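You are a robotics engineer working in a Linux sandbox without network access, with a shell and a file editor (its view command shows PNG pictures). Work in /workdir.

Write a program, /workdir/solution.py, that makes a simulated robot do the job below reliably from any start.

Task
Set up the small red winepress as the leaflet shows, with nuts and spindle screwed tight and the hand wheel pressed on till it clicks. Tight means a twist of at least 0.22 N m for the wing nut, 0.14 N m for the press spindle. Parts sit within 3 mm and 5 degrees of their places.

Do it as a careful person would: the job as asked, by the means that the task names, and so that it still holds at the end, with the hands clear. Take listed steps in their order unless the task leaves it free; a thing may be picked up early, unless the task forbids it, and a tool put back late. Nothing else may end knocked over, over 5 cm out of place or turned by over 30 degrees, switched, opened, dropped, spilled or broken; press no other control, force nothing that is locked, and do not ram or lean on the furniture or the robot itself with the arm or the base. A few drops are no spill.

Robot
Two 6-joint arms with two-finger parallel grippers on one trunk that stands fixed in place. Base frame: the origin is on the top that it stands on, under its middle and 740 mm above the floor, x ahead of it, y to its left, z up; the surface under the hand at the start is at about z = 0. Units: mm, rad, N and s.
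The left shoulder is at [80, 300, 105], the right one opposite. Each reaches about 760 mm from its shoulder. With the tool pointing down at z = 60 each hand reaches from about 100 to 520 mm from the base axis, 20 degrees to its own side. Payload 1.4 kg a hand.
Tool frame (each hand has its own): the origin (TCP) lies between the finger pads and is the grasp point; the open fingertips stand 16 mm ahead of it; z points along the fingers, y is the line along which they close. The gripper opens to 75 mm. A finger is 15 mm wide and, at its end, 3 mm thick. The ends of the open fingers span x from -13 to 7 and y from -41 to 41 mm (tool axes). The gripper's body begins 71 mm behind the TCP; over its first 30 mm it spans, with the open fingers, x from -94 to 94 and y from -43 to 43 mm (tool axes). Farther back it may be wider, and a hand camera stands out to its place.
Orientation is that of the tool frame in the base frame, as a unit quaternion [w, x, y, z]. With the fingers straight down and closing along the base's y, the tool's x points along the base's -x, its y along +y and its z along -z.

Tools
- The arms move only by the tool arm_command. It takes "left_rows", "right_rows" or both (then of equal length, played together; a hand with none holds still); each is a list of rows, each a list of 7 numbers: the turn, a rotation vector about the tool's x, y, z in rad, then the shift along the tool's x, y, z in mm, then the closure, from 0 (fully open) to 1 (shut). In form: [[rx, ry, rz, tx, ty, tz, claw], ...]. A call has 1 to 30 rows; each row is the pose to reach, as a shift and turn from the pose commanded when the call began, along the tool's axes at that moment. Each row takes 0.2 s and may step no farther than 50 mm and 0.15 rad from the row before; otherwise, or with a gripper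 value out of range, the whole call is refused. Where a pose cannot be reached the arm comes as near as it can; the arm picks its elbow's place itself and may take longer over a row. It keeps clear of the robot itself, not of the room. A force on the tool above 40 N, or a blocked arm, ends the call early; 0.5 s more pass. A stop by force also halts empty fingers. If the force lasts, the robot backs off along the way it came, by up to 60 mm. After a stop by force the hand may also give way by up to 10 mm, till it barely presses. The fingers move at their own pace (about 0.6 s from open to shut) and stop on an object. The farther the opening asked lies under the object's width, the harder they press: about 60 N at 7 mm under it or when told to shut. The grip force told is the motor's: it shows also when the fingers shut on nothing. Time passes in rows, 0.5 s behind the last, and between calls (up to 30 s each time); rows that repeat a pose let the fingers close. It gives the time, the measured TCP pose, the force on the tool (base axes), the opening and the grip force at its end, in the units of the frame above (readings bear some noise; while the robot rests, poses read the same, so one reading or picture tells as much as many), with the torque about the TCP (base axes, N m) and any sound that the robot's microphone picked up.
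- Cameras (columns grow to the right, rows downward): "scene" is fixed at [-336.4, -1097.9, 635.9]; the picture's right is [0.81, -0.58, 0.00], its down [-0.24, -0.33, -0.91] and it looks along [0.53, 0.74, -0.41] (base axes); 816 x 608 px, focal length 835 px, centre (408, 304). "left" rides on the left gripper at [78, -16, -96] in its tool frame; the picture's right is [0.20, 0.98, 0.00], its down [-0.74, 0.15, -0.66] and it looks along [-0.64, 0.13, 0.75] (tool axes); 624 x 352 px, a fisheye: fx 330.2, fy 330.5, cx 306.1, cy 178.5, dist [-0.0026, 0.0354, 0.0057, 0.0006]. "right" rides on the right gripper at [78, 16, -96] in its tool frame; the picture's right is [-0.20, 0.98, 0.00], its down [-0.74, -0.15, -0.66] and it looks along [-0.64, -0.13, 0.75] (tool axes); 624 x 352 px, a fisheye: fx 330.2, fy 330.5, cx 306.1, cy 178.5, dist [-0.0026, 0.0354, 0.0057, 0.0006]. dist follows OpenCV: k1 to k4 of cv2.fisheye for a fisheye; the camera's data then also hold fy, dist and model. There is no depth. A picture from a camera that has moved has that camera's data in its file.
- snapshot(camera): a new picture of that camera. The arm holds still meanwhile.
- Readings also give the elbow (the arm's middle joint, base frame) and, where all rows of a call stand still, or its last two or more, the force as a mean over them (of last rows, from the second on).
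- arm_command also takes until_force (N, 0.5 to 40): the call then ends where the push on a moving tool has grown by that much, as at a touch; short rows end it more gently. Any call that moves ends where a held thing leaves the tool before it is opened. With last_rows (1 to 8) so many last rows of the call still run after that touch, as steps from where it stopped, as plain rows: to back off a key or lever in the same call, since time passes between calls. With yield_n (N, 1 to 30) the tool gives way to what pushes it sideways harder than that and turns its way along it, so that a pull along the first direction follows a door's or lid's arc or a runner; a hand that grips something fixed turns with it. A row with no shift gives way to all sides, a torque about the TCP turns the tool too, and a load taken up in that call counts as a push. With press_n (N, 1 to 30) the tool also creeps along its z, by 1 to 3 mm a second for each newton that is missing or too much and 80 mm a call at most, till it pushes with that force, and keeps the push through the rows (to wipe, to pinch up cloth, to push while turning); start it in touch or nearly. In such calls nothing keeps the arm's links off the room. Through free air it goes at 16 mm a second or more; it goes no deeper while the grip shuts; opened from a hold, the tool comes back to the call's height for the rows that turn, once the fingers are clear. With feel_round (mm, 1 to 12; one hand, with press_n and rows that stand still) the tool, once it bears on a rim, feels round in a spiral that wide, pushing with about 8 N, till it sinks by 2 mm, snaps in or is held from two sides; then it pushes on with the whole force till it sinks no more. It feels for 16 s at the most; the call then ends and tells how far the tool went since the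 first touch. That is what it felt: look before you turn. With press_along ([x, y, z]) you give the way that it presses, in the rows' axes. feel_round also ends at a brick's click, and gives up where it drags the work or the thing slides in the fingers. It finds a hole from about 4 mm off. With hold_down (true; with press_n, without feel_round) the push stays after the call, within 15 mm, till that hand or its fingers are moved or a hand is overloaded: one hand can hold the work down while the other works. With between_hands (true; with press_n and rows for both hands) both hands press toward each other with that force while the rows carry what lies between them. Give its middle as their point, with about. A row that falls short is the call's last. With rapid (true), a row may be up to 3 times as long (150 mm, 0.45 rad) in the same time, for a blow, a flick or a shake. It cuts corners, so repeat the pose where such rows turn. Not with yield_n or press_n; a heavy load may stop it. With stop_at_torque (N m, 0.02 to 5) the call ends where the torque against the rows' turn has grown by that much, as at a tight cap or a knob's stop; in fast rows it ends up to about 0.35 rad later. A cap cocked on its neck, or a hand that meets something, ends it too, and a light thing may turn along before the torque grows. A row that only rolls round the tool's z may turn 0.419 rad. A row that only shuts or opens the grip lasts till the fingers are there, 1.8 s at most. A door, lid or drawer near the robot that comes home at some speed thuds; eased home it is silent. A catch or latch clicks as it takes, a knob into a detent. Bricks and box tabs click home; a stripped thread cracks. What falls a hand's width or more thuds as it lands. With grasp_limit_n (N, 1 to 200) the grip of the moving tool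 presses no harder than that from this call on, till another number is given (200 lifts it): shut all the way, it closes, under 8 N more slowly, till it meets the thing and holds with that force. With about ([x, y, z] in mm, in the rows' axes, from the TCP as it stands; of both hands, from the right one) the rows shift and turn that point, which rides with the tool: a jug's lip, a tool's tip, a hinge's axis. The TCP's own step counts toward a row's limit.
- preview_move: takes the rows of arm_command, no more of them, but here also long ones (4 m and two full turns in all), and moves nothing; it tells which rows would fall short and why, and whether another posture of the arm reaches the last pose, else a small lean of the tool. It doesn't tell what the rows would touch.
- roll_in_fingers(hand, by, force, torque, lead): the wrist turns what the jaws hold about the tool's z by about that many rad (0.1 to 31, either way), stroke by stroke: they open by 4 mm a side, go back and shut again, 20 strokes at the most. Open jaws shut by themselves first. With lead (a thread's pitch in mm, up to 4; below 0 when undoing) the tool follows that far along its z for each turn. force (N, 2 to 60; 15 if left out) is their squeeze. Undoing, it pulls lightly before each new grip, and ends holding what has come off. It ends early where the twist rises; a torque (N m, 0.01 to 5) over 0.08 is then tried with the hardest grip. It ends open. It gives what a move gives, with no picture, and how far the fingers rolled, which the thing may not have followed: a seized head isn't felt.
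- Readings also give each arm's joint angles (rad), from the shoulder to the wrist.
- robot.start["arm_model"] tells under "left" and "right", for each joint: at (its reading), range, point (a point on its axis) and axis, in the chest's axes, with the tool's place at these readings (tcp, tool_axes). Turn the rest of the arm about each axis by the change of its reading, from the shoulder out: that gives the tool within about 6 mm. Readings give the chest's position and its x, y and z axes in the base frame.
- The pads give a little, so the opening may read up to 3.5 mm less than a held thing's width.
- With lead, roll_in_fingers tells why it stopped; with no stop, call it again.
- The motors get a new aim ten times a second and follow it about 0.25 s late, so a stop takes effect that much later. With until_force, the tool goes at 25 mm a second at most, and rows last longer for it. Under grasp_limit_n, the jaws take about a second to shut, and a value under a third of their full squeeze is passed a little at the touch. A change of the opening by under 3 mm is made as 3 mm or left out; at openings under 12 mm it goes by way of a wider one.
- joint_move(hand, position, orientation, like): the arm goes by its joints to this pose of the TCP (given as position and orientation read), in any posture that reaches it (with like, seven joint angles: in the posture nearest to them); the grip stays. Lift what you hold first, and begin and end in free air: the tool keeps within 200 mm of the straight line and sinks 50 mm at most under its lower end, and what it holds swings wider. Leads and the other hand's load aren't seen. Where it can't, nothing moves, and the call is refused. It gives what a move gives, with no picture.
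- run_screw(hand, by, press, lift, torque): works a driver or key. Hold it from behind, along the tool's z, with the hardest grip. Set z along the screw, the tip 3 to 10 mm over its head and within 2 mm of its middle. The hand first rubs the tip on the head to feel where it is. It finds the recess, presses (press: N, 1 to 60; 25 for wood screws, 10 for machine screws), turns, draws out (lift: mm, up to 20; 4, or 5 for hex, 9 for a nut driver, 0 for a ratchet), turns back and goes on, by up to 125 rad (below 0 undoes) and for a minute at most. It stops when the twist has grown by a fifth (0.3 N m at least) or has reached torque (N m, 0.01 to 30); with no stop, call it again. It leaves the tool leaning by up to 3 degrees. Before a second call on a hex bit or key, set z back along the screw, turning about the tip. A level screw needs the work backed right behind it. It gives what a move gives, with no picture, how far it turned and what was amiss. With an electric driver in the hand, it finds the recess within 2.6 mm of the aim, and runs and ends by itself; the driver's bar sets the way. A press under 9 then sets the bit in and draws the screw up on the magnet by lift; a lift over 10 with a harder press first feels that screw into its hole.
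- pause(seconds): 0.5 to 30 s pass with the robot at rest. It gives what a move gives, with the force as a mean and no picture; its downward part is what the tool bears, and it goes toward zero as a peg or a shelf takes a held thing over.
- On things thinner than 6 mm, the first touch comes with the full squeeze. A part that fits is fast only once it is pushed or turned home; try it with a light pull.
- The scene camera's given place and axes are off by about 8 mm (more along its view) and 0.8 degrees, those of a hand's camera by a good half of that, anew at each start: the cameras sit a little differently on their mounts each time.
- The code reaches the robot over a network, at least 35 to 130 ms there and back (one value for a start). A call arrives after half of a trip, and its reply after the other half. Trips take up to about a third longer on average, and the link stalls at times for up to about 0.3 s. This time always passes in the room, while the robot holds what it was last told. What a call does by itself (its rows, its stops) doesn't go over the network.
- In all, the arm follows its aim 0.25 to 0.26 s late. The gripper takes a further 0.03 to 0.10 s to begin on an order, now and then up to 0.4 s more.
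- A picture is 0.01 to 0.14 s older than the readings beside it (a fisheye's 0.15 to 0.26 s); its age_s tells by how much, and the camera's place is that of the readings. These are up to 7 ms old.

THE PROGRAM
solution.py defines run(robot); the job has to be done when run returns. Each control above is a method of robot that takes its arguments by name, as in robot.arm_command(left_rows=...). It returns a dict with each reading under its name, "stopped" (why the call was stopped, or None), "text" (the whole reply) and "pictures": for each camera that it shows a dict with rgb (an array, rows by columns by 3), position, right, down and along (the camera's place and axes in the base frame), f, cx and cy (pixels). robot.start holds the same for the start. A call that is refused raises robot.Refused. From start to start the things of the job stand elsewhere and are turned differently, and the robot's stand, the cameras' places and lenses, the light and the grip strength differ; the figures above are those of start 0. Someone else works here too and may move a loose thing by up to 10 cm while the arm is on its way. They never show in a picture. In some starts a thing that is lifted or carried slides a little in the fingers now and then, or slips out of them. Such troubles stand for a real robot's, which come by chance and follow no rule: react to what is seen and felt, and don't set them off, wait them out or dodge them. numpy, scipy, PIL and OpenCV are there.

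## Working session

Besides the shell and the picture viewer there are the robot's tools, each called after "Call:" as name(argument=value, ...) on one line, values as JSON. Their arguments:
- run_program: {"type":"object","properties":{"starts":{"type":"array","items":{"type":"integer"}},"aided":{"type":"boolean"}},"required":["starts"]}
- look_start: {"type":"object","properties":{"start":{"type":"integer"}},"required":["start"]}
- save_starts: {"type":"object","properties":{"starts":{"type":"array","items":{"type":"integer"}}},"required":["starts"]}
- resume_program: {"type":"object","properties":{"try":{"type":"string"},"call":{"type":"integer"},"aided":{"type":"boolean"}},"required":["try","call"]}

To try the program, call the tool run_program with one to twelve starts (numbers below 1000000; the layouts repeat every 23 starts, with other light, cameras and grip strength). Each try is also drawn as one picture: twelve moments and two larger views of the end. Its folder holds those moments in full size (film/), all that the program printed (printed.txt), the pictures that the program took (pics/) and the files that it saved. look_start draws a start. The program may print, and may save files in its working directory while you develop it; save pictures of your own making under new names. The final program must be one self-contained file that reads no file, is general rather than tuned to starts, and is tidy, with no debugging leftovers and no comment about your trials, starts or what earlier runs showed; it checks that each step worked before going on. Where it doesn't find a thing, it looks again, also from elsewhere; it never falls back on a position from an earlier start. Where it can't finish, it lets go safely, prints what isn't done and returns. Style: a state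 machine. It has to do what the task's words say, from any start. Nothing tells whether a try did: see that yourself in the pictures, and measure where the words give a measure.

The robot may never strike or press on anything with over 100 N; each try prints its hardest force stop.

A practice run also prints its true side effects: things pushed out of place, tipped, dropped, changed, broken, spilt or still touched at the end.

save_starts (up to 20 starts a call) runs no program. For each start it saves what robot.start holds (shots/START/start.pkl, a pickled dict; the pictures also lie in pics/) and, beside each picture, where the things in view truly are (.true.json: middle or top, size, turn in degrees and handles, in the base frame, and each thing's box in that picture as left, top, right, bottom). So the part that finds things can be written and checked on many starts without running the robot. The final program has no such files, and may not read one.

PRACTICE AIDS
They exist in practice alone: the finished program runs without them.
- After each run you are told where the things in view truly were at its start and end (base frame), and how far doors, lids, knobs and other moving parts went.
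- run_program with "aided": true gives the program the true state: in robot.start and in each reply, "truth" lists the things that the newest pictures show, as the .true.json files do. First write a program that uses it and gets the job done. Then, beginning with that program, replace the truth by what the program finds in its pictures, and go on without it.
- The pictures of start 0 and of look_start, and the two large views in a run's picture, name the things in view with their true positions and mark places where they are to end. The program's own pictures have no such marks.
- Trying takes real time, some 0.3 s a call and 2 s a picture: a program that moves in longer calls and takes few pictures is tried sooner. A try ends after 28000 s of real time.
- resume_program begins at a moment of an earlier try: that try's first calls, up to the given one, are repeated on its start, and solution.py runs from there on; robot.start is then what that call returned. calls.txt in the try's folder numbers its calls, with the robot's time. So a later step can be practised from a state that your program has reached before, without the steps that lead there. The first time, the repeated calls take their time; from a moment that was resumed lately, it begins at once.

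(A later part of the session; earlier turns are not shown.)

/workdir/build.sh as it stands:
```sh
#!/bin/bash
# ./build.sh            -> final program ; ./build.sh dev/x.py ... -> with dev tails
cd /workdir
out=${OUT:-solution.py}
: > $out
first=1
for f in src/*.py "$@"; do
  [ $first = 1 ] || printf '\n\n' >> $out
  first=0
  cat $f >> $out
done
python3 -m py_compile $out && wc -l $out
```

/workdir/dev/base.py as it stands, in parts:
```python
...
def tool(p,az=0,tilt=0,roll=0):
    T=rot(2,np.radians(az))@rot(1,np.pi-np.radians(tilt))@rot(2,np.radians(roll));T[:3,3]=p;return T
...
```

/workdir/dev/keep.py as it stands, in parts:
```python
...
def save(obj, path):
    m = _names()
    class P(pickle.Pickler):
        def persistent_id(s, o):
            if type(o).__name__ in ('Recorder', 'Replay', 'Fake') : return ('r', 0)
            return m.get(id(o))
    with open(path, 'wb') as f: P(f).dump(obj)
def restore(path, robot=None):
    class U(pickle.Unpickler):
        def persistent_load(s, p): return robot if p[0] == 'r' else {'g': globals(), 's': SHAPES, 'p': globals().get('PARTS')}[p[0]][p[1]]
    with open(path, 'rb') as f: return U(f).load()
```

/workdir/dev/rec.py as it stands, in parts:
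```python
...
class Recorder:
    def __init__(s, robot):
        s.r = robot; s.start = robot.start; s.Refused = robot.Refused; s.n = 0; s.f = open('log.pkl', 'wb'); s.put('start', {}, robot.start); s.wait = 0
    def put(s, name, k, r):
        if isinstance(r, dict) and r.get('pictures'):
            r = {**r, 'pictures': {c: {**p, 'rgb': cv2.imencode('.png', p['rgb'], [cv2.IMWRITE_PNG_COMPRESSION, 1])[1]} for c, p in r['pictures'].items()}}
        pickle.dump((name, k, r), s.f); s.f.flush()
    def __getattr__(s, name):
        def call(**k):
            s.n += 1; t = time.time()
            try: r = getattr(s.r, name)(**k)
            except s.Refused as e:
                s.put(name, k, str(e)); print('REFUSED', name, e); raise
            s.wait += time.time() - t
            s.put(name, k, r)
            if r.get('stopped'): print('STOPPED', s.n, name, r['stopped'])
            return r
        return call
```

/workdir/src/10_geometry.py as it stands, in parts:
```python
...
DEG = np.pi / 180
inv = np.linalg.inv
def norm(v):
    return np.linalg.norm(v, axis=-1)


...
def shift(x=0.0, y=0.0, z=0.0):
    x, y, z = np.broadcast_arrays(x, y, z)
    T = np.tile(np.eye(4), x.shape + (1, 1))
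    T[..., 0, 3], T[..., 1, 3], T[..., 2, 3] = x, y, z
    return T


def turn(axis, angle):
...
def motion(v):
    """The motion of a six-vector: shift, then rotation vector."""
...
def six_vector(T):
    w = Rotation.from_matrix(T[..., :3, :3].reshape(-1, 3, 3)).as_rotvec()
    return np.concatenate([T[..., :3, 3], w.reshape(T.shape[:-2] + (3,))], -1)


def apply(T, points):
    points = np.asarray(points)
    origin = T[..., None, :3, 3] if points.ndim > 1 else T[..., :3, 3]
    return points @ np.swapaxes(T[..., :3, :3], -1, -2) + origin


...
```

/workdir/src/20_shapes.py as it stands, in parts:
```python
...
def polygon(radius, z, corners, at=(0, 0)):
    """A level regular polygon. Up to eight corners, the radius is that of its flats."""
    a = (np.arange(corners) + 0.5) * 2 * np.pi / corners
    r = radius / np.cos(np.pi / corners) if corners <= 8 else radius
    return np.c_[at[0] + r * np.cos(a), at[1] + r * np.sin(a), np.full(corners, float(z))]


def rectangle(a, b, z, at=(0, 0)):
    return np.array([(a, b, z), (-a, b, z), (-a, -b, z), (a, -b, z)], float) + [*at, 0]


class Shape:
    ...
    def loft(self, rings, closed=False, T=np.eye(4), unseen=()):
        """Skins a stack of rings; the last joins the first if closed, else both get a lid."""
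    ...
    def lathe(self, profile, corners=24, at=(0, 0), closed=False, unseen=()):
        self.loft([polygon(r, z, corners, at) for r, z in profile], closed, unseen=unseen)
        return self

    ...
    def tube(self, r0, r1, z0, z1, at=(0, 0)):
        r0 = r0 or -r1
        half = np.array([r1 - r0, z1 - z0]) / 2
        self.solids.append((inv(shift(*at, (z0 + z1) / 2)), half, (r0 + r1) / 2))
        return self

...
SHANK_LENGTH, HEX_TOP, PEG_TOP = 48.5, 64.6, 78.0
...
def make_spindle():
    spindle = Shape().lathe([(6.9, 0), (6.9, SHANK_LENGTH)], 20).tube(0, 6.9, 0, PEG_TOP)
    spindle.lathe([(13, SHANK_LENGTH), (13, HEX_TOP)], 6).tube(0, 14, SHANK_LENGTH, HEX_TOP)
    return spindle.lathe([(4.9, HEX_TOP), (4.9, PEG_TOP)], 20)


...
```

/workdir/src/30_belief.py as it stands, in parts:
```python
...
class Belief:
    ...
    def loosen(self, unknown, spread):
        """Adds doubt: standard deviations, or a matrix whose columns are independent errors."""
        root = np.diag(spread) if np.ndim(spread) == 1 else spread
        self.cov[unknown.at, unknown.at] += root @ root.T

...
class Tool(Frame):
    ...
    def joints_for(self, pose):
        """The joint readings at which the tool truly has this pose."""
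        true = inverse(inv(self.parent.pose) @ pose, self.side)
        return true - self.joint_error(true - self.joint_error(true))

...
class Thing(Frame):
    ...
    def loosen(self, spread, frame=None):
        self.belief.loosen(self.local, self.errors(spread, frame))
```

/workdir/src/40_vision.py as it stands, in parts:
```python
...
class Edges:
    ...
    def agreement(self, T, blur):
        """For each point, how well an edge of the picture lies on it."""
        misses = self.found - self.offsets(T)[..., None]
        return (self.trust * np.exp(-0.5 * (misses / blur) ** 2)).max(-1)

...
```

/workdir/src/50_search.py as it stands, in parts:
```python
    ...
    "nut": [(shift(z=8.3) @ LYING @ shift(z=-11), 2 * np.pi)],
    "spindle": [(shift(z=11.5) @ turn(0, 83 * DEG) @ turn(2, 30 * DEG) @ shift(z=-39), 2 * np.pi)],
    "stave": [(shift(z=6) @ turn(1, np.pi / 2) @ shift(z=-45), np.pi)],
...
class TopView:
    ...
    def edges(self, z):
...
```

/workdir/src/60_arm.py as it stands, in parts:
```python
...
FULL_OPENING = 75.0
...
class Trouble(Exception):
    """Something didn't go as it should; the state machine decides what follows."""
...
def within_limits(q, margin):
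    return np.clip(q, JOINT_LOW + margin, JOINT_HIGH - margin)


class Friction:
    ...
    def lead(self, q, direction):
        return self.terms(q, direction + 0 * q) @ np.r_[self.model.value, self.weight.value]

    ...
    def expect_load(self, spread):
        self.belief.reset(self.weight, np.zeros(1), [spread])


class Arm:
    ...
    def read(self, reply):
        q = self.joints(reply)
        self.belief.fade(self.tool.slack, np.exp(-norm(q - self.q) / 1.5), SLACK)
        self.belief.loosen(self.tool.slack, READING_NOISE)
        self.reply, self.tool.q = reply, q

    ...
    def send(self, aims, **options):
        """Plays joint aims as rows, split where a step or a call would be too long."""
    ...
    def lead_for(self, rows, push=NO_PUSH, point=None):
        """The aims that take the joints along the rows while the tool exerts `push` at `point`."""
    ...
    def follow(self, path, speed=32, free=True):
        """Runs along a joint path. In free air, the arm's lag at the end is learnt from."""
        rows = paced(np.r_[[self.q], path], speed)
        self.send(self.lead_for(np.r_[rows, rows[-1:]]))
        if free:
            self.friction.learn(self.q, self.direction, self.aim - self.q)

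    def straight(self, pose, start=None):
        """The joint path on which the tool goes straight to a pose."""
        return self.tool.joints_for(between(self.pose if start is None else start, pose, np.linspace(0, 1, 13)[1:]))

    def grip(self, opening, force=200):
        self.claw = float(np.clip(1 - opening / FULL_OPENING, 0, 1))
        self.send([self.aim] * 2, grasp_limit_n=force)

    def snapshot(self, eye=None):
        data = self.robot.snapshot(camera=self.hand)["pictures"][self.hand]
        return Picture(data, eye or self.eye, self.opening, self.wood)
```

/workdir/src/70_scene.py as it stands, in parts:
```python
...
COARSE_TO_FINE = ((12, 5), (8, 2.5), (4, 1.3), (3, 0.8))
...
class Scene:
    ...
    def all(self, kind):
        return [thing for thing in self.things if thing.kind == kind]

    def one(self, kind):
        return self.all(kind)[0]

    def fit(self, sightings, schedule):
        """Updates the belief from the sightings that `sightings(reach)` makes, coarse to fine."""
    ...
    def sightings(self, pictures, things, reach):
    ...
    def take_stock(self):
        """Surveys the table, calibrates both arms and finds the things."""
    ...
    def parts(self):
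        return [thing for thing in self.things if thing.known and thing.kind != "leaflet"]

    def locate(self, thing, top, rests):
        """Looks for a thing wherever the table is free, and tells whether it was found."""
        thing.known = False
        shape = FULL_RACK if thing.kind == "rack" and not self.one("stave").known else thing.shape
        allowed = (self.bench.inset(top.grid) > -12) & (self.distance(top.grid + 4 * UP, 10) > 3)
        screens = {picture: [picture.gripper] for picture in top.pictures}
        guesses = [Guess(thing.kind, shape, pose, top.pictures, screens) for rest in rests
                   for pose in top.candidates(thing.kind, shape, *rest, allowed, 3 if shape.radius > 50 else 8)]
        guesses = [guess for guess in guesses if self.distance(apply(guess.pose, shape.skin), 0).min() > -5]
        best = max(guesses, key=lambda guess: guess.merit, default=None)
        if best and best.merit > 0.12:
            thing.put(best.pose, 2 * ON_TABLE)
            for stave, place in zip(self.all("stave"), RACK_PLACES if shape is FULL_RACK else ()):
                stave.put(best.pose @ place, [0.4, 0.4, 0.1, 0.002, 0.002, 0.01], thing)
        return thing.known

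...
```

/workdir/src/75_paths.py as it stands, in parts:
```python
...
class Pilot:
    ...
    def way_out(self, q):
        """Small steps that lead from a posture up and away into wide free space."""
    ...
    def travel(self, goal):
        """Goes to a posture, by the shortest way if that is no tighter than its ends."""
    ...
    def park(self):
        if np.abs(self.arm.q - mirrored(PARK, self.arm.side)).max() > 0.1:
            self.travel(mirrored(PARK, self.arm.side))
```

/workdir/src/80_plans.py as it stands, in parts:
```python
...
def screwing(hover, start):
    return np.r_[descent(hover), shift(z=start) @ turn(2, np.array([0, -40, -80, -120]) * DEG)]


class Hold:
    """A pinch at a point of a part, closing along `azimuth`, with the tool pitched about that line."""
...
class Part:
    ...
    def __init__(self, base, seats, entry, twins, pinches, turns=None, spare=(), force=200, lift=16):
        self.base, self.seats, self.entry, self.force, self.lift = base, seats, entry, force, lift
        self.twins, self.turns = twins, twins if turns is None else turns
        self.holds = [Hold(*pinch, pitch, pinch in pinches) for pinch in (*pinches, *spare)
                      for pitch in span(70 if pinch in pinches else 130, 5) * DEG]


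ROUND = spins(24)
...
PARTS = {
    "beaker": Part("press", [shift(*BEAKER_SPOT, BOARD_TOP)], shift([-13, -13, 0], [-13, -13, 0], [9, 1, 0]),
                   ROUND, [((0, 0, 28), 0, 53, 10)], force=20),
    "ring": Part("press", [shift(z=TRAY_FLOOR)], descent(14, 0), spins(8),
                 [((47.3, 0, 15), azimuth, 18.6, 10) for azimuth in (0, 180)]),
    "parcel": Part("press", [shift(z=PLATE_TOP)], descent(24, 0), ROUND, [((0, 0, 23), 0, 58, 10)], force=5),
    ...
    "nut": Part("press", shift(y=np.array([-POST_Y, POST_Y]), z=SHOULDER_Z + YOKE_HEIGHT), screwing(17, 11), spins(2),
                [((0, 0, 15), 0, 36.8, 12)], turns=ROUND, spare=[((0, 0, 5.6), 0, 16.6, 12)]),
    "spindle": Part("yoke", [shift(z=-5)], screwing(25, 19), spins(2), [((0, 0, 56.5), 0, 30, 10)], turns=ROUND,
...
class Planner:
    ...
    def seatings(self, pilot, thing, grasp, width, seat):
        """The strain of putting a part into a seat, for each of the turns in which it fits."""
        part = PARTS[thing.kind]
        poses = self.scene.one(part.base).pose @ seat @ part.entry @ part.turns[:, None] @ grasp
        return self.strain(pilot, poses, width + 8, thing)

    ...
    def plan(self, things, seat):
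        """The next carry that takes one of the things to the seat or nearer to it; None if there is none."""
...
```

View /workdir/v/a.png

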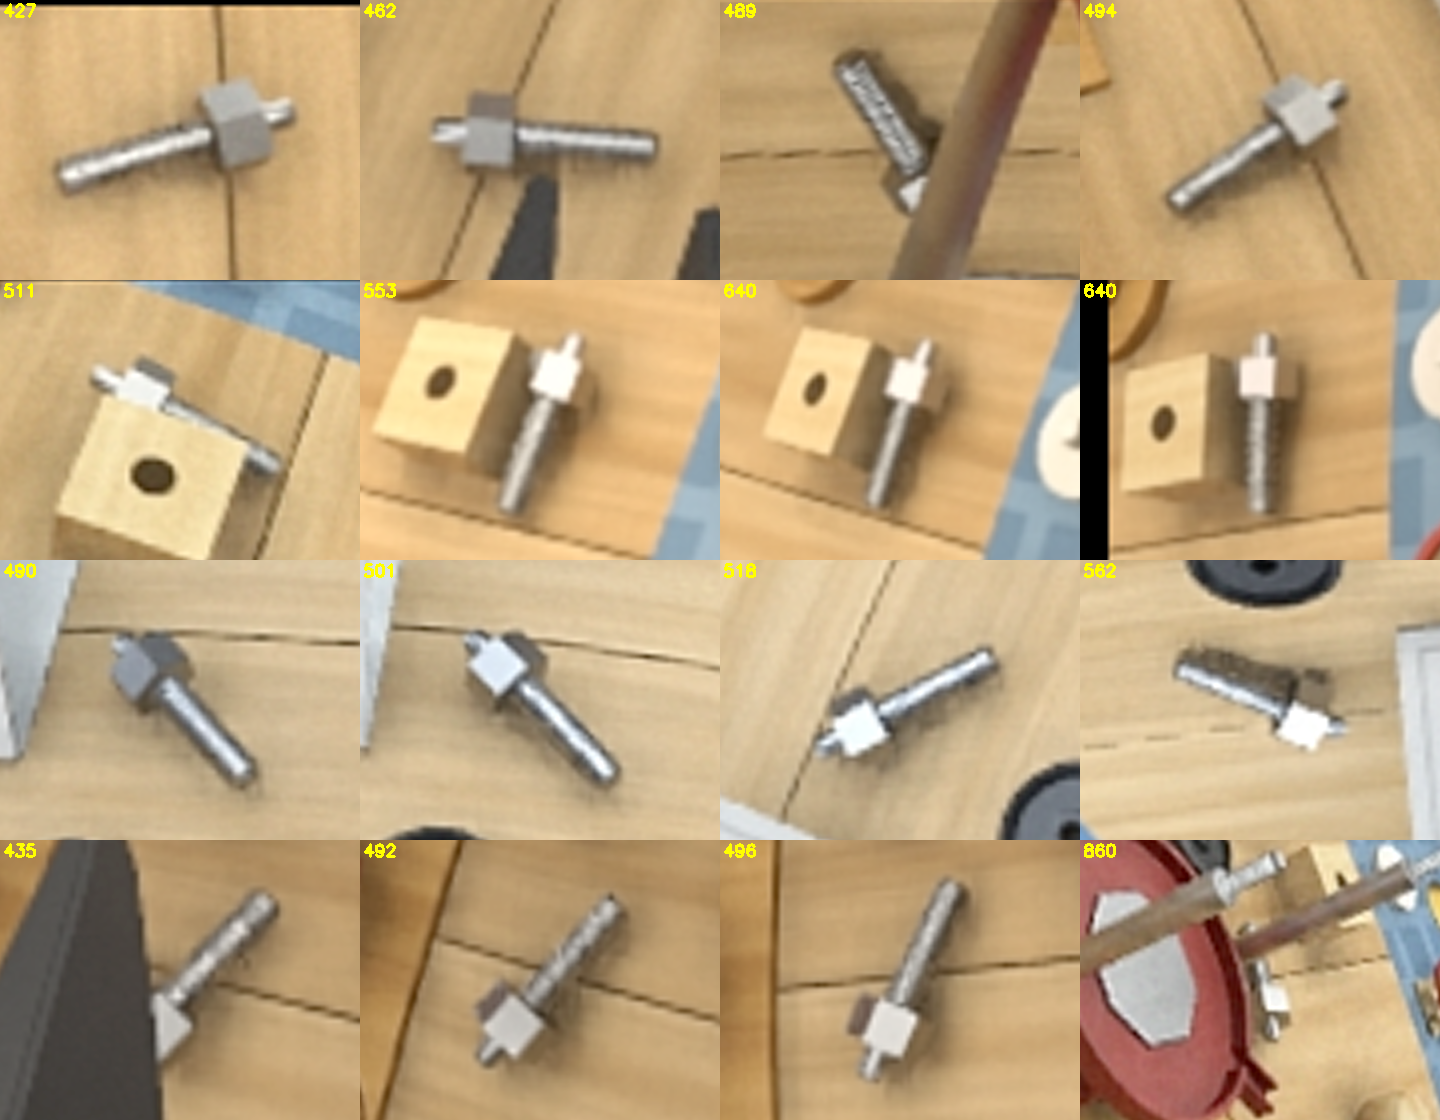

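```bash
cd /workdir; python3 - <<'EOF'
def sub(f,a,b,n=1):
    s=open(f).read(); assert s.count(a)>=1,(f,a); open(f,'w').write(s.replace(a,b,n))
f='src/20_shapes.py'
sub(f,'''    spindle.lathe([(13, SHANK_LENGTH), (13, HEX_TOP)], 6).tube(0, 14, SHANK_LENGTH, HEX_TOP)
''','''    spindle.loft([polygon(13, z, 6) for z in (SHANK_LENGTH, HEX_TOP)], T=turn(2, 30 * DEG))
    spindle.tube(0, 14, SHANK_LENGTH, HEX_TOP)
''')
sub('src/50_search.py','turn(0, 83 * DEG) @ turn(2, 30 * DEG) @','turn(0, 83 * DEG) @')
f='src/80_plans.py'
sub(f,'''        self.holds = [Hold(*pinch, pitch, pinch in pinches) for pinch in (*pinches, *spare)
                      for pitch in span(70 if pinch in pinches else 130, 5) * DEG]''','''        self.holds = [Hold(*pinch, pitch, pinch in pinches and abs(pitch) < 1.25) for pinch in (*pinches, *spare)
                      for pitch in span(130, 5) * DEG]''')
sub(f,'turns=ROUND, spare=[((0, 0, 5.6), 0, 16.6, 12)]),','turns=ROUND),')
sub(f,'np.array([0, -40, -80, -120]) * DEG','np.array([0, -45, -90]) * DEG')
f='src/70_scene.py'
sub(f,'''    def locate(self''','''    def support(self, picture, thing):
        """The share of a thing's outline that the picture bears out; None if it hardly shows the thing."""
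        for sighting in self.sightings([picture], [thing], 3):
            if sighting.edges.count > 12:
                return sighting.edges.agreement(sighting.pose, 0.9).mean()

    def examine(self, arm, thing, doubt, frame=None):
        """Fits the scene to a new picture, both with the thing as it was and with it shifted."""
        picture, eye = arm.snapshot(), arm.eye.pose[:3, 3]
        near = [other for other in self.parts() if other is thing or norm(other.middle - eye) < 200 + other.shape.radius]
        before, outcomes = self.belief.save(), []
        for scale, handicap in ((0.1, 0), (1, 0.03)):
            self.belief.restore(before)
            thing.loosen(scale * doubt, frame)
            self.fit(lambda reach: self.sightings([picture], near, reach), COARSE_TO_FINE)
            outcomes.append(((self.support(picture, thing) or 0) - handicap, self.belief.save()))
        support, state = max(outcomes, key=lambda outcome: outcome[0])
        self.belief.restore(state)
        return support

    def locate(self''')
EOF
cat > src/85_hands.py <<'EOF'
# ---------------------------------------------------------------------------
# What one hand does: taking, guiding, fitting and letting go
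# ---------------------------------------------------------------------------

MOVED_ON_TABLE = np.array([5, 5, 0.2, 0.002, 0.002, 0.1])
IN_HAND = np.array([0.3, 0.15, 0.3, 0.004, 0.004, 0.006])
SLID_IN_HAND = np.array([2.5, 0.5, 2.5, 0.02, 0.08, 0.03])


class Hand(Pilot):
    def __init__(self, scene, arm):
        super().__init__(scene, arm)
        self.hold = None

    @property
    def pinch(self):
        return self.arm.pose @ inv(self.hold.pose) @ self.hold.pinch

    def move_to(self, pose, speed=8, free=True):
        self.arm.follow(within_limits(self.arm.straight(pose), 0.015), speed, free)

    def settle_at(self, pose, tolerance, speed=8):
        """Moves to a pose, and again while the friction leaves the tool off it."""
        for _ in range(3):
            self.move_to(pose, speed)
            if norm((self.arm.pose - pose)[:3, 3] * [1, 1, 0.5]) < tolerance:
                break

    def approach(self, thing, twin, hold):
        """Goes above a thing with open fingers and tells how well the picture bears its place out."""
        grasp = thing.pose @ twin @ hold.pose
        top = apply(thing.pose, thing.shape.ends.reshape(-1, 3))[:, 2].max()
        self.arm.grip(hold.opening)
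        self.travel(self.arm.tool.joints_for(shift(z=top + 42 - grasp[2, 3]) @ grasp))
        return self.scene.examine(self.arm, thing, MOVED_ON_TABLE)

    def take(self, thing, twin, hold):
        arm, part = self.arm, PARTS[thing.kind]
        self.move_to(shift(z=14) @ thing.pose @ twin @ hold.pose, 10)
        self.scene.examine(arm, thing, MOVED_ON_TABLE / 3)
        pose = thing.pose @ twin
        self.settle_at(pose @ hold.pose, 1.5, 5)
        off = six_vector(inv(pose @ hold.pinch) @ arm.pose @ inv(hold.pose) @ hold.pinch)
        arm.relax()
        arm.grip(0, part.force)
        if not hold.width - 6 < arm.opening < hold.width + 3:
            raise Trouble(f"the fingers closed to {arm.opening:.0f} mm on the {thing.kind}")
        self.hold, arm.held = hold, thing
        thing.put(self.pinch @ inv(hold.pinch @ motion(off * [1, 0, 1, 0, 1, 0])), IN_HAND, arm.tool, self.pinch)
        arm.friction.expect_load(0.6)
        self.move_to(shift(z=part.lift) @ arm.pose, 6)

    def look_at_load(self):
        return self.scene.examine(self.arm, self.arm.held, SLID_IN_HAND, self.pinch)

    def tool_pose(self, pose):
        """Where the tool is when its load has this pose."""
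        return pose @ inv(self.arm.held.local.value)

    def guide(self, poses):
        """Aims the load at one pose after another, a row for each; it yields to what it touches."""
        self.arm.send(self.arm.lead_for(self.arm.tool.joints_for(self.tool_pose(poses))))

    def let_go(self, parent, spread):
        arm, thing = self.arm, self.arm.held
        arm.relax()
        thing.put(thing.pose, spread, parent)
        arm.held = None
        arm.grip(min(FULL_OPENING, arm.opening + 9))
        arm.friction.expect_load(0)
EOF
cat >> src/60_arm.py <<'EOF'
EOF
python3 - <<'EOF'
def sub(f,a,b,n=1):
    s=open(f).read(); assert s.count(a)>=1,(f,a); open(f,'w').write(s.replace(a,b,n))
sub('/workdir/src/60_arm.py','''    def grip(self''','''    def relax(self):
        """Takes the strain off the joints, so that the tool stays where it is and pushes nothing."""
        self.direction = np.zeros(6)
        self.send(np.linspace(self.aim, self.q + self.friction.lead(self.q, self.direction), 3)[1:])

    def grip(self''')
EOF
cat > dev/dbg.py <<'EOF'
# dev helpers: overlays of every examined picture, checkpoints
def _crop(im, cx, cy, w, h, z, lab='', gain=1.0):
    M = np.float32([[z, 0, -(cx - w / 2) * z + (z - 1) / 2], [0, z, -(cy - h / 2) * z + (z - 1) / 2]])
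    o = cv2.warpAffine(im, M, (int(w * z), int(h * z)), flags=cv2.INTER_CUBIC)
    return np.ascontiguousarray((255 * (o / 255.) ** (1 / gain)).astype(np.uint8)[..., ::-1])
LOGF = None
def log(*a):
    global LOGF
    LOGF = LOGF or open('dev.txt', 'w')
    print(f'[{REC.n}]', *a, file=LOGF, flush=True)
def fmt(T):
    v = six_vector(T) if np.ndim(T) == 2 else T
    return '(' + ' '.join(f'{x:.1f}' for x in v[:3]) + ' | ' + ' '.join(f'{x/DEG:.1f}' for x in v[3:]) + ')'
_snap = Arm.snapshot
def _snapshot(s, eye=None):
    global LAST
    LAST = _snap(s, eye); return LAST
Arm.snapshot = _snapshot
def overlay(sc, pic, name):
    im = _crop(pic.rgb, 312, 176, 624, 352, 2, gain=1.25)
    for sg in sc.sightings([pic], sc.parts(), 2):
        if sg.edges.count:
            for u, v in (sg.edges.uv + .5) * 2 - .5: cv2.rectangle(im, (int(u), int(v)), (int(u) + 1, int(v) + 1), (0, 255, 0), -1)
    cv2.putText(im, f'{REC.n} {name}', (330, 60), 0, .8, (0, 255, 255), 2); os.makedirs('ov', exist_ok=True)
    cv2.imwrite(f'ov/{REC.n:04d}.jpg', im, [cv2.IMWRITE_JPEG_QUALITY, 90])
_exam = Scene.examine
def _examine(s, arm, thing, *a, **k):
    l0, t0 = thing.local.value, arm.pose; r = _exam(s, arm, thing, *a, **k)
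    log(f' examine {thing.kind} sup {r:.2f} moved', fmt(inv(l0) @ thing.local.value), 'tool', fmt(inv(t0) @ arm.pose)); overlay(s, LAST, thing.kind); return r
Scene.examine = _examine
def truth(kind, near):
    for r in reversed(REC.truths):
        L = [t for t in r if kind in t['name'].split()[-1]]
        if L:
            t = min(L, key=lambda t: norm(np.array(t['centre']) - near)); return t['centre'], t['yaw'], t['tilt']
START = int(os.getcwd().split('start')[-1].split('_')[0])
EOF
python3 - <<'EOF'
def sub(f,a,b,n=1):
    s=open(f).read(); assert s.count(a)>=1,(f,a); open(f,'w').write(s.replace(a,b,n))
f='/workdir/dev/rec.py'
sub(f,"s.n = 0;","s.n = 0; s.truths = []; globals()['REC'] = s;")
sub(f,"            s.put(name, k, r)\n","            s.put(name, k, r)\n            if r.get('truth'): s.truths = s.truths[-5:] + [r['truth']]\n")
EOF
cat > dev/e6.py <<'EOF'
def bring(sc, hands, pl, kind, seat):
    part = PARTS[kind]
    for it in range(3):
        things = [t for t in sc.all(kind) if not t.seated]; p = pl.plan(things, seat); h = p.pilot; arm = h.arm; t = p.thing
        log('PLAN', kind, arm.hand, p.hold.pitch / DEG, p.hold.width, f'{p.cost:.1f}', 'seat' if p.seat is not None else 'spot')
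        [o for o in hands if o is not h][0].park()
        h.approach(t, p.twin, p.hold); h.take(t, p.twin, p.hold); log('taken', arm.opening, arm.reply[arm.hand + '_grip_force'], arm.friction.weight.value)
        h.look_at_load()
        if p.seat is not None: break
        h.travel(arm.tool.joints_for(h.tool_pose(shift(z=18) @ p.spot))); h.look_at_load(); h.move_to(h.tool_pose(shift(z=-2) @ p.spot), 4, False); h.let_go(None, MOVED_ON_TABLE / 2)
        h.move_to(shift(z=25) @ arm.pose); sc.examine(arm, t, MOVED_ON_TABLE)
    c = pl.seatings(h, t, inv(t.local.value), p.hold.width, seat); k = c.argmin(); base = sc.one(part.base)
    goal = lambda: base.pose @ seat @ part.entry @ part.turns[k]
    h.travel(arm.tool.joints_for(h.tool_pose(goal()[0]))); log('hover', fmt(inv(goal()[0]) @ t.pose)); h.look_at_load()
    return h, t, base, goal
def off(t, T): return fmt(inv(T) @ t.pose)
def simple(sc, hands, pl, kind, seat, rim):
    h, t, base, goal = bring(sc, hands, pl, kind, seat); arm = h.arm; end = lambda: base.pose @ seat @ inv(base.pose @ seat @ PARTS[kind].entry[-1]) @ goal()[-1]
    if kind == 'beaker':
        h.move_to(h.tool_pose(goal()[1]), 4); h.move_to(h.tool_pose(shift(z=-1) @ goal()[2]), 4, False)
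    else:
        h.settle_at(h.tool_pose(shift(z=rim + 3) @ end()), 0.5, 4); h.look_at_load(); log('near', off(t, end()))
        h.settle_at(h.tool_pose(shift(z=rim + 2) @ end()), 0.4, 3); log('near', off(t, end()))
        h.guide(shift(z=np.linspace(rim + 2, rim - 7, 7)) @ end()); log('down', off(t, end()))
        for r in (4, 7, 9):
            if (inv(end()) @ t.pose)[2, 3] < max(rim - 2.5, 1): break
            a = np.arange(29) * 0.6; rr = r * np.minimum(1, np.minimum(np.arange(29) / 18, np.arange(29)[::-1] / 3))
            h.guide(shift(rr * np.cos(a), rr * np.sin(a), rim - 7) @ end()); log('spiral', r, off(t, end()))
        if rim > 7 and (inv(end()) @ t.pose)[2, 3] < rim - 2.5:
            h.guide(shift(z=np.linspace(rim - 7, -7, 12)) @ end()); log('home', off(t, end()))
    h.let_go(base, [1, 1, 1, .02, .02, .03]); t.seated = True; log('released', off(t, end()))
    h.run(h.way_out(arm.q)); sc.examine(arm, t, np.array([2, 2, 2, .03, .03, .05])); log('FINAL', kind, off(t, end()), truth(kind, t.middle), t.middle)
def run(robot):
    robot = Recorder(robot); sc = Scene(robot); sc.take_stock(); hands = [Hand(sc, a) for a in sc.arms]; pl = Planner(sc, hands)
    save((sc, hands, pl), f'ck{robot.n}.pkl')
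    if START in (40, 1): todo = [('beaker', 0, 0), ('ring', 0, 4), ('parcel', 0, 18), ('stave', 0, 22), ('stave', 1, 22), ('stave', 7, 22)]
    else: todo = [('yoke', 0, 25)]
    for kind, k, rim in todo:
        simple(sc, hands, pl, kind, PARTS[kind].seats[k], rim); save((sc, hands, pl), f'ck{robot.n}.pkl')
EOF
./build.sh dev/rec.py dev/keep.py dev/dbg.py dev/e6.py
```

```text
1846 solution.py
```

Call:
run_program(starts=[40,1,21], aided=true)

```text
start 40: the program ran to its end; ended at 416 s after 194 calls; force stops 0; side effects: none; picture: runs/009_start40/film.png
truly, at the start (base frame, mm): juice beaker middle [158.0, -212.0, 20.0], turned 173.0 degrees; stave ring middle [451.0, 184.0, 11.0], turned -66.0 degrees; oak stave middle [170.0, 267.0, 51.0], turned -55.0 degrees; oak stave middle [195.0, 231.0, 51.0], turned -55.0 degrees; oak stave middle [219.0, 196.0, 51.0], turned -55.0 degrees; oak stave middle [244.0, 161.0, 51.0], turned -55.0 degrees; oak stave middle [218.0, 300.0, 51.0], turned -55.0 degrees; oak stave middle [243.0, 264.0, 51.0], turned -55.0 degrees; oak stave middle [267.0, 229.0, 51.0], turned -55.0 degrees; oak stave middle [292.0, 194.0, 51.0], turned -55.0 degrees; basket hoop middle [501.0, 359.0, 9.0], turned -152.0 degrees; pomace parcel middle [232.0, -397.0, 18.0], turned 19.0 degrees; oak plunger middle [518.0, -508.0, 33.0], turned 80.0 degrees; press yoke middle [217.0, 58.0, 7.0], turned 3.0 degrees; wing nut middle [491.0, -126.0, 9.0], turned 159.0 degrees; wing nut middle [459.0, -375.0, 9.0], turned 60.0 degrees
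truly, at the end (base frame, mm): juice beaker middle [254.0, -210.0, 27.0], turned -121.0 degrees; stave ring middle [353.0, -110.0, 67.0], turned -90.0 degrees; oak stave middle [170.0, 267.0, 51.0], turned -55.0 degrees; oak stave middle [195.0, 231.0, 51.0], turned -55.0 degrees; oak stave middle [319.0, -76.0, 101.0], turned -45.0 degrees; oak stave middle [306.0, -110.0, 101.0], turned 0.0 degrees; oak stave middle [218.0, 300.0, 51.0], turned -55.0 degrees; oak stave middle [242.0, 264.0, 51.0], turned -55.0 degrees; oak stave middle [267.0, 229.0, 51.0], turned -55.0 degrees; oak stave middle [320.0, -143.0, 101.0], turned -135.0 degrees; basket hoop middle [501.0, 359.0, 9.0], turned -152.0 degrees; pomace parcel middle [351.0, -109.0, 79.0], turned 107.0 degrees; oak plunger middle [518.0, -508.0, 33.0], turned 80.0 degrees; press yoke middle [217.0, 58.0, 7.0], turned 3.0 degrees; wing nut middle [491.0, -126.0, 9.0], turned 159.0 degrees; wing nut middle [459.0, -375.0, 9.0], turned 60.0 degrees

start 1: the program ran to its end; ended at 411 s after 194 calls; force stops 0; side effects: none; picture: runs/009_start1/film.png
truly, at the start (base frame, mm): juice beaker middle [139.0, 94.0, 20.0], turned 93.0 degrees; stave ring middle [488.0, 545.0, 11.0], turned -90.0 degrees; oak stave middle [320.0, 591.0, 51.0], turned -109.0 degrees; oak stave middle [305.0, 550.0, 51.0], turned -109.0 degrees; oak stave middle [291.0, 510.0, 51.0], turned -109.0 degrees; oak stave middle [277.0, 469.0, 51.0], turned -109.0 degrees; oak stave middle [374.0, 572.0, 51.0], turned -109.0 degrees; oak stave middle [360.0, 531.0, 51.0], turned -109.0 degrees; oak stave middle [346.0, 491.0, 51.0], turned -109.0 degrees; oak stave middle [332.0, 450.0, 51.0], turned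 -109.0 degrees; basket hoop middle [539.0, 709.0, 9.0], turned -86.0 degrees; pomace parcel middle [284.0, -93.0, 18.0], turned 60.0 degrees; oak plunger middle [525.0, -130.0, 33.0], turned -93.0 degrees; press yoke middle [120.0, 477.0, 7.0], turned -154.0 degrees; wing nut middle [285.0, 47.0, 9.0], turned -89.0 degrees; wing nut middle [594.0, -29.0, 9.0], turned 130.0 degrees
truly, at the end (base frame, mm): juice beaker middle [264.0, 149.0, 27.0], turned -11.0 degrees; stave ring middle [353.0, 240.0, 67.0], turned 136.0 degrees; oak stave middle [319.0, 591.0, 51.0], turned -109.0 degrees; oak stave middle [266.0, 289.0, 20.0], turned -43.0 degrees; oak stave middle [291.0, 510.0, 51.0], turned -109.0 degrees; oak stave middle [320.0, 273.0, 101.0], turned -44.0 degrees; oak stave middle [374.0, 572.0, 51.0], turned -109.0 degrees; oak stave middle [360.0, 531.0, 51.0], turned -109.0 degrees; oak stave middle [346.0, 490.0, 51.0], turned -109.0 degrees; oak stave middle [159.0, 252.0, 13.0], turned 86.0 degrees; basket hoop middle [539.0, 709.0, 9.0], turned -86.0 degrees; pomace parcel middle [354.0, 239.0, 79.0], turned 54.0 degrees; oak plunger middle [525.0, -130.0, 33.0], turned -93.0 degrees; press yoke middle [120.0, 477.0, 7.0], turned -154.0 degrees; wing nut middle [285.0, 47.0, 9.0], turned -89.0 degrees; wing nut middle [594.0, -29.0, 9.0], turned 130.0 degrees

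start 21: the program ran to its end; ended at 167 s after 71 calls; force stops 0; side effects: none; picture: runs/009_start21/film.png
truly, at the start (base frame, mm): juice beaker middle [498.0, -231.0, 20.0], turned 143.0 degrees; stave ring middle [136.0, -51.0, 11.0], turned 178.0 degrees; oak stave middle [255.0, 282.0, 51.0], turned -92.0 degrees; oak stave middle [253.0, 239.0, 51.0], turned -92.0 degrees; oak stave middle [252.0, 197.0, 51.0], turned -92.0 degrees; oak stave middle [250.0, 154.0, 51.0], turned -92.0 degrees; oak stave middle [313.0, 280.0, 51.0], turned -92.0 degrees; oak stave middle [311.0, 237.0, 51.0], turned -92.0 degrees; oak stave middle [310.0, 194.0, 51.0], turned -92.0 degrees; oak stave middle [308.0, 151.0, 51.0], turned -92.0 degrees; basket hoop middle [555.0, 162.0, 9.0], turned -123.0 degrees; pomace parcel middle [174.0, -362.0, 18.0], turned -114.0 degrees; oak plunger middle [369.0, -359.0, 33.0], turned -126.0 degrees; press yoke middle [412.0, 12.0, 7.0], turned -170.0 degrees; wing nut middle [468.0, -562.0, 9.0], turned -7.0 degrees; wing nut middle [209.0, -458.0, 9.0], turned -30.0 degrees
truly, at the end (base frame, mm): juice beaker middle [498.0, -231.0, 20.0], turned 143.0 degrees; stave ring middle [136.0, -51.0, 11.0], turned 178.0 degrees; oak stave middle [255.0, 282.0, 51.0], turned -92.0 degrees; oak stave middle [253.0, 239.0, 51.0], turned -92.0 degrees; oak stave middle [252.0, 197.0, 51.0], turned -92.0 degrees; oak stave middle [250.0, 154.0, 51.0], turned -92.0 degrees; oak stave middle [313.0, 280.0, 51.0], turned -92.0 degrees; oak stave middle [311.0, 237.0, 51.0], turned -92.0 degrees; oak stave middle [310.0, 194.0, 51.0], turned -92.0 degrees; oak stave middle [308.0, 151.0, 51.0], turned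 -92.0 degrees; basket hoop middle [555.0, 162.0, 9.0], turned -123.0 degrees; pomace parcel middle [174.0, -362.0, 18.0], turned -114.0 degrees; oak plunger middle [369.0, -359.0, 33.0], turned -126.0 degrees; press yoke middle [353.0, -161.0, 173.0], turned -90.0 degrees; wing nut middle [468.0, -562.0, 9.0], turned -7.0 degrees; wing nut middle [209.0, -458.0, 9.0], turned -30.0 degrees
```

```bash
cd /workdir; cat runs/009_start40/dev.txt | cut -c1-130; cat runs/009_start21/dev.txt; tail -42 runs/009_start1/dev.txt | grep -v 'examine'
```

```text
[46] PLAN beaker right 10.0 53 1.1 seat
[49]  examine beaker sup 0.69 moved (0.4 0.1 0.0 | -0.0 -0.0 -0.4) tool (2.2 -0.5 1.9 | -0.3 0.1 -0.0)
[51]  examine beaker sup 0.66 moved (-0.1 -0.0 -0.0 | -0.0 0.0 0.1) tool (0.3 0.1 0.5 | -0.0 -0.0 -0.2)
[55] taken 50.7 19.9 [0.32]
[56]  examine beaker sup 0.57 moved (-0.2 0.1 0.4 | -0.1 -0.1 0.0) tool (0.0 -0.2 0.2 | 0.0 0.0 0.1)
[57] hover (1.1 -0.1 1.0 | 0.1 -0.0 0.1)
[58]  examine beaker sup 0.63 moved (-0.1 0.3 0.3 | -0.0 0.1 0.1) tool (1.0 -0.2 0.1 | -0.0 0.4 -0.2)
[62] released (3.3 13.0 1.6 | 2.2 -0.8 -0.4)
[64]  examine beaker sup 0.77 moved (-0.7 0.2 -0.6 | -1.6 0.9 0.1) tool (0.5 0.1 -0.0 | -0.1 0.1 0.2)
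[64] FINAL beaker (2.6 13.3 1.0 | 0.6 0.2 -0.3) ([254.0, -210.0, 27.0], -121.0, 0) [ 247.41 -216.05   26.97]
[64] PLAN ring left 20.0 18.6 1.6 seat
[68]  examine ring sup 0.86 moved (-0.3 0.0 0.0 | 0.0 -0.0 0.0) tool (3.7 -2.5 -1.5 | 0.3 0.4 -0.1)
[70]  examine ring sup 0.85 moved (0.1 0.3 0.0 | -0.0 0.0 -0.0) tool (0.2 -0.7 0.2 | 0.1 0.1 0.2)
[74] taken 18.4 51.3 [1.36]
[75]  examine ring sup 0.82 moved (-0.3 -1.9 -0.5 | -0.1 -0.2 0.3) tool (-0.2 -0.8 0.1 | 0.1 0.1 0.1)
[76] hover (6.2 -4.5 -7.8 | -0.9 -1.5 0.3)
[77]  examine ring sup 0.79 moved (-0.1 -0.1 0.5 | 0.7 0.4 0.1) tool (-0.9 -2.5 1.1 | 0.1 0.1 0.3)
[81]  examine ring sup 0.83 moved (-0.0 -0.1 0.1 | 0.0 0.1 0.1) tool (-0.4 -0.4 -0.1 | 0.1 -0.1 0.0)
[81] near (2.4 -1.6 5.8 | -0.4 -0.6 0.1)
[84] near (1.1 0.0 4.1 | -0.0 -0.3 -0.1)
[85] down (0.2 -0.5 0.7 | 0.1 -0.2 0.1)
[87] released (1.4 0.3 0.6 | 0.1 -0.4 0.1)
[89]  examine ring sup 0.84 moved (-1.1 -0.5 -0.4 | -0.1 0.4 0.1) tool (-0.2 0.2 -0.6 | -0.1 -0.1 -0.0)
[89] FINAL ring (0.4 -0.2 0.1 | -0.0 0.1 0.2) ([353.0, -110.0, 67.0], -90.0, 0) [ 346.87 -116.87   67.11]
[89] PLAN parcel right 5.0 58 2.5 seat
[93]  examine parcel sup 0.26 moved (-0.4 -0.2 -0.0 | -0.0 -0.0 -0.8) tool (-0.4 1.0 -0.5 | -0.2 -0.0 -0.1)
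[95]  examine parcel sup 0.32 moved (-0.3 -0.3 -0.0 | -0.0 -0.0 0.3) tool (0.2 0.4 -0.3 | -0.0 0.1 -0.1)
[99] taken 57.5 7.0 [0.43]
[100]  examine parcel sup 0.30 moved (-0.5 -3.9 -2.1 | -2.5 -0.3 -1.6) tool (0.7 -0.2 0.2 | 0.0 0.1 0.1)
[101] hover (-0.3 0.8 0.0 | 0.1 0.4 0.1)
[102]  examine parcel sup 0.36 moved (0.0 0.2 0.0 | 0.4 -0.1 -0.2) tool (0.5 -0.3 0.3 | -0.2 0.2 0.1)
[106]  examine parcel sup 0.36 moved (-0.2 1.8 1.1 | 0.9 0.5 -1.2) tool (-0.5 -0.6 -0.4 | 0.1 -0.1 0.0)
[106] near (-0.1 1.6 21.4 | 0.9 0.5 -1.3)
[108] near (0.1 -0.0 20.1 | -0.2 0.2 -0.0)
[109] down (0.5 -0.0 9.2 | 0.4 -0.1 0.2)
[110] home (-0.6 0.1 -1.5 | -0.2 -0.0 -0.2)
[112] released (-0.9 -0.3 -0.7 | -0.3 -0.1 -0.2)
[114]  examine parcel sup 0.63 moved (2.3 1.2 0.4 | -0.2 -0.4 0.2) tool (-0.3 1.9 -1.0 | -0.1 -0.2 -0.4)
[114] FINAL parcel (1.4 1.0 -0.3 | -0.5 -0.5 -0.1) ([351.0, -109.0, 79.0], 107.0, 0) [ 345.71 -116.57   77.73]
[114] PLAN stave right 25.0 12 1.4 seat
[117]  examine stave sup 0.68 moved (0.3 0.2 -0.0 | -0.0 0.0 -0.1) tool (0.5 0.8 -0.7 | -0.4 0.3 0.3)
[119]  examine stave sup 0.68 moved (0.1 0.2 0.0 | -0.0 0.0 0.0) tool (0.3 -0.2 0.5 | -0.0 0.2 0.2)
[123] taken 11.1 51.1 [0.07]
[124]  examine stave sup 0.67 moved (-0.0 -0.4 0.5 | -0.3 -0.1 -0.3) tool (0.5 1.8 -1.8 | -0.2 -0.1 -0.3)
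[125] hover (-1.5 1.7 -1.0 | 0.1 0.4 -0.2)
[126]  examine stave sup 0.57 moved (-0.1 0.1 1.5 | -1.4 0.1 -0.3) tool (1.9 0.8 0.3 | -0.2 0.5 -0.2)
[130]  examine stave sup 0.55 moved (-0.1 -1.2 0.0 | -0.7 0.1 0.1) tool (1.0 -0.9 0.1 | 0.0 0.1 0.2)
[130] near (-1.4 -0.7 25.3 | -0.8 0.1 -0.0)
[133] near (-0.4 -0.8 25.2 | -0.2 0.2 0.1)
[134] down (-0.5 -0.3 18.0 | -0.3 0.1 -0.1)
[135] home (-0.1 -0.9 2.7 | -0.7 1.0 0.0)
[137] released (-0.1 -0.9 3.2 | -0.7 1.0 0.0)
[139]  examine stave sup 0.62 moved (0.1 2.3 -2.4 | 0.2 -0.8 -0.3) tool (0.8 -0.0 -0.3 | 0.0 0.1 0.1)
[139] FINAL stave (0.0 1.5 0.8 | -0.5 0.2 -0.3) ([305.0, -110.0, 101.0], 0.0, 0) [ 299.43 -118.29  102.  ]
[139] PLAN stave left 35.0 12 2.5 seat
[143]  examine stave sup 0.66 moved (-0.1 0.1 -0.0 | -0.0 -0.0 0.9) tool (0.4 -0.8 -1.4 | 0.4 0.4 -0.0)
[145]  examine stave sup 0.69 moved (0.1 -0.2 0.0 | -0.0 -0.0 0.2) tool (0.1 0.1 -0.3 | 0.1 0.1 -0.0)
[150] taken 11.1 51.1 [-0.01]
[151]  examine stave sup 0.80 moved (0.2 -1.8 1.0 | -2.2 -0.1 0.4) tool (1.4 -0.5 0.1 | 0.1 0.2 0.2)
[152] hover (3.0 0.2 -1.4 | 0.3 -0.4 0.5)
[153]  examine stave sup 0.85 moved (0.1 -0.3 -0.0 | -0.1 -0.0 0.0) tool (0.4 -2.3 -0.6 | 0.2 0.0 0.1)
[157]  examine stave sup 0.82 moved (0.1 -0.3 0.0 | -0.2 -0.0 0.0) tool (0.7 0.2 0.3 | -0.1 0.1 -0.0)
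[157] near (-0.7 -0.5 25.0 | -0.2 -0.0 0.1)
[160] near (-0.6 -2.3 25.7 | -0.4 0.1 0.1)
[161] down (0.0 -0.6 19.9 | -0.3 0.0 -0.2)
[162] spiral 4 (-0.2 -1.5 15.5 | -0.2 0.1 -0.1)
[163] home (-0.2 -1.9 3.0 | -1.3 0.2 0.1)
[165] released (-0.2 -1.8 1.9 | -1.2 0.2 0.1)
[167]  examine stave sup 0.58 moved (0.4 1.2 -2.1 | -0.1 -0.7 -0.4) tool (0.1 -1.1 -0.2 | 0.1 0.0 -0.1)
[167] FINAL stave (0.2 -0.7 -0.2 | -1.3 -0.5 -0.4) ([319.0, -143.0, 101.0], -135.0, 0) [ 312.98 -149.9   101.05]
[167] PLAN stave right 29.999999999999996 12 2.1 seat
[171]  examine stave sup 0.71 moved (0.2 0.1 -0.0 | -0.0 0.0 -0.0) tool (0.2 0.5 -1.4 | -0.4 0.3 0.2)
[173]  examine stave sup 0.75 moved (0.0 0.2 -0.0 | -0.0 0.0 0.1) tool (0.7 1.3 -0.3 | -0.3 0.1 0.1)
[177] taken 11.1 51.3 [0.13]
[178]  examine stave sup 0.65 moved (0.5 1.8 -0.2 | 1.2 -0.4 -0.8) tool (0.7 1.0 -0.7 | -0.1 0.0 -0.1)
[179] hover (-1.9 1.3 -1.1 | 0.1 0.3 -0.3)
[180]  examine stave sup 0.70 moved (-0.2 0.6 -0.1 | 0.5 0.1 -0.1) tool (1.1 0.5 0.6 | -0.0 0.1 -0.1)
[184]  examine stave sup 0.77 moved (-0.5 -7.3 1.0 | -4.2 0.1 0.1) tool (0.4 -1.1 -0.4 | 0.1 -0.0 0.1)
[184] near (-1.1 -8.6 26.3 | -4.4 0.2 -0.0)
[187] near (0.1 -0.4 24.3 | -0.1 -0.1 -0.2)
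[188] down (-0.2 -0.4 21.2 | -0.7 0.3 -0.2)
[189] spiral 4 (-1.2 -2.5 15.0 | -0.4 0.4 -0.1)
[190] home (-0.6 -1.8 1.2 | -0.8 0.2 0.1)
[192] released (-0.0 -2.5 1.9 | -1.0 0.2 0.3)
[194]  examine stave sup 0.65 moved (0.0 1.3 -2.3 | -0.5 0.0 -0.1) tool (0.7 0.1 -0.6 | -0.0 0.1 0.1)
[194] FINAL stave (-0.0 -1.2 -0.4 | -1.5 0.2 0.2) ([319.0, -76.0, 101.0], -45.0, 0) [313.75 -82.9  100.83]
[46] PLAN yoke right 29.999999999999996 27.8 2.4 seat
[49]  examine yoke sup 0.80 moved (0.2 -0.2 0.0 | -0.0 0.0 -0.1) tool (2.5 2.7 -3.5 | -0.7 0.2 -0.1)
[51]  examine yoke sup 0.77 moved (-0.1 0.1 0.0 | -0.0 0.0 0.1) tool (1.3 -0.2 0.3 | -0.0 0.1 -0.1)
[55] taken 27.7 54.9 [1.]
[56]  examine yoke sup 0.83 moved (-0.5 -0.1 -0.4 | 0.2 -0.1 -0.1) tool (1.1 0.3 0.6 | -0.0 0.1 -0.1)
[57] hover (-3.2 0.1 -2.9 | 0.5 0.7 -0.3)
[58]  examine yoke sup 0.74 moved (0.1 -0.1 0.0 | -0.3 -0.0 -0.1) tool (2.4 0.1 0.6 | -0.1 0.5 0.2)
[62]  examine yoke sup 0.74 moved (0.3 -0.3 -0.2 | -2.3 -0.2 0.1) tool (0.5 -0.4 0.0 | 0.0 0.1 0.0)
[62] near (-0.3 -0.3 26.1 | -2.0 -0.0 -0.0)
[65] near (0.4 -0.4 26.1 | -0.0 -0.1 0.1)
[66] down (-0.2 0.4 17.3 | 0.5 0.2 -0.1)
[67] home (0.6 0.3 -0.9 | -0.9 -0.4 0.0)
[69] released (0.1 -0.2 -1.0 | -0.9 -0.4 -0.1)
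[71]  examine yoke sup 0.91 moved (0.1 0.5 -0.1 | 0.7 0.2 0.1) tool (-0.2 0.4 -0.3 | -0.0 -0.0 -0.1)
[71] FINAL yoke (0.2 0.3 -1.1 | -0.2 -0.2 -0.0) ([353.0, -161.0, 173.0], -90.0, 0) [ 341.73 -160.17  172.86]
[135] near (-2.2 0.0 25.3 | -0.5 1.4 1.0)
[138] near (-1.4 1.0 23.6 | 0.3 0.3 0.0)
[139] down (1.0 -0.6 21.3 | -0.3 -0.7 0.0)
[140] spiral 4 (2.6 -0.8 21.0 | -0.3 -0.9 -0.2)
[141] spiral 7 (3.4 0.7 21.3 | -0.0 -1.4 -0.2)
[142] spiral 9 (4.2 0.5 21.7 | 0.1 -1.5 -0.1)
[144] released (4.0 1.1 21.7 | 0.2 -1.4 -0.1)
[146] FINAL stave (-0.7 3.0 23.1 | 1.5 1.8 3.1) ([266.0, 289.0, 20.0], -43.0, 90) [293.05 238.53 124.49]
[146] PLAN stave left 10.0 12 2.1 seat
[155] taken 11.1 59.5 [0.1]
[157] hover (1.6 -1.0 0.6 | -0.1 -0.1 0.4)
[160] near (0.3 1.6 24.3 | 1.2 0.1 0.5)
[161] near (-0.4 0.4 23.3 | 0.3 0.1 -0.0)
[162] down (-1.6 0.5 20.0 | -0.3 0.1 -0.2)
[163] spiral 4 (-1.0 0.6 20.0 | -0.6 0.1 0.0)
[164] spiral 7 (-1.5 3.9 19.2 | -0.0 -0.1 0.1)
[165] home (-2.9 3.0 17.9 | -2.1 -0.8 -0.2)
[167] released (-2.5 3.0 19.4 | -2.2 -0.9 -0.0)
[169] FINAL stave (-1.2 2.7 21.8 | -3.6 -5.0 4.7) ([266.0, 289.0, 20.0], -43.0, 90) [298.19 203.22 123.03]
[169] PLAN stave left 10.0 12 2.3 seat
[178] taken 11.1 59.6 [0.04]
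[180] hover (-1.3 0.5 2.2 | 0.0 0.3 0.1)
[185] near (-1.2 -0.5 25.1 | 0.0 0.2 -0.2)
[188] near (-1.2 -0.1 24.3 | -0.0 0.2 -0.1)
[189] down (-0.3 -0.1 15.5 | -0.3 0.3 -0.1)
[190] home (-0.1 -0.8 -1.5 | -0.6 0.6 0.0)
[192] released (0.1 0.0 -1.5 | -0.5 0.5 -0.1)
[194] FINAL stave (-0.5 -0.0 -1.3 | -0.4 -0.2 0.7) ([320.0, 273.0, 101.0], -44.0, 0) [307.02 269.39 100.08]
```

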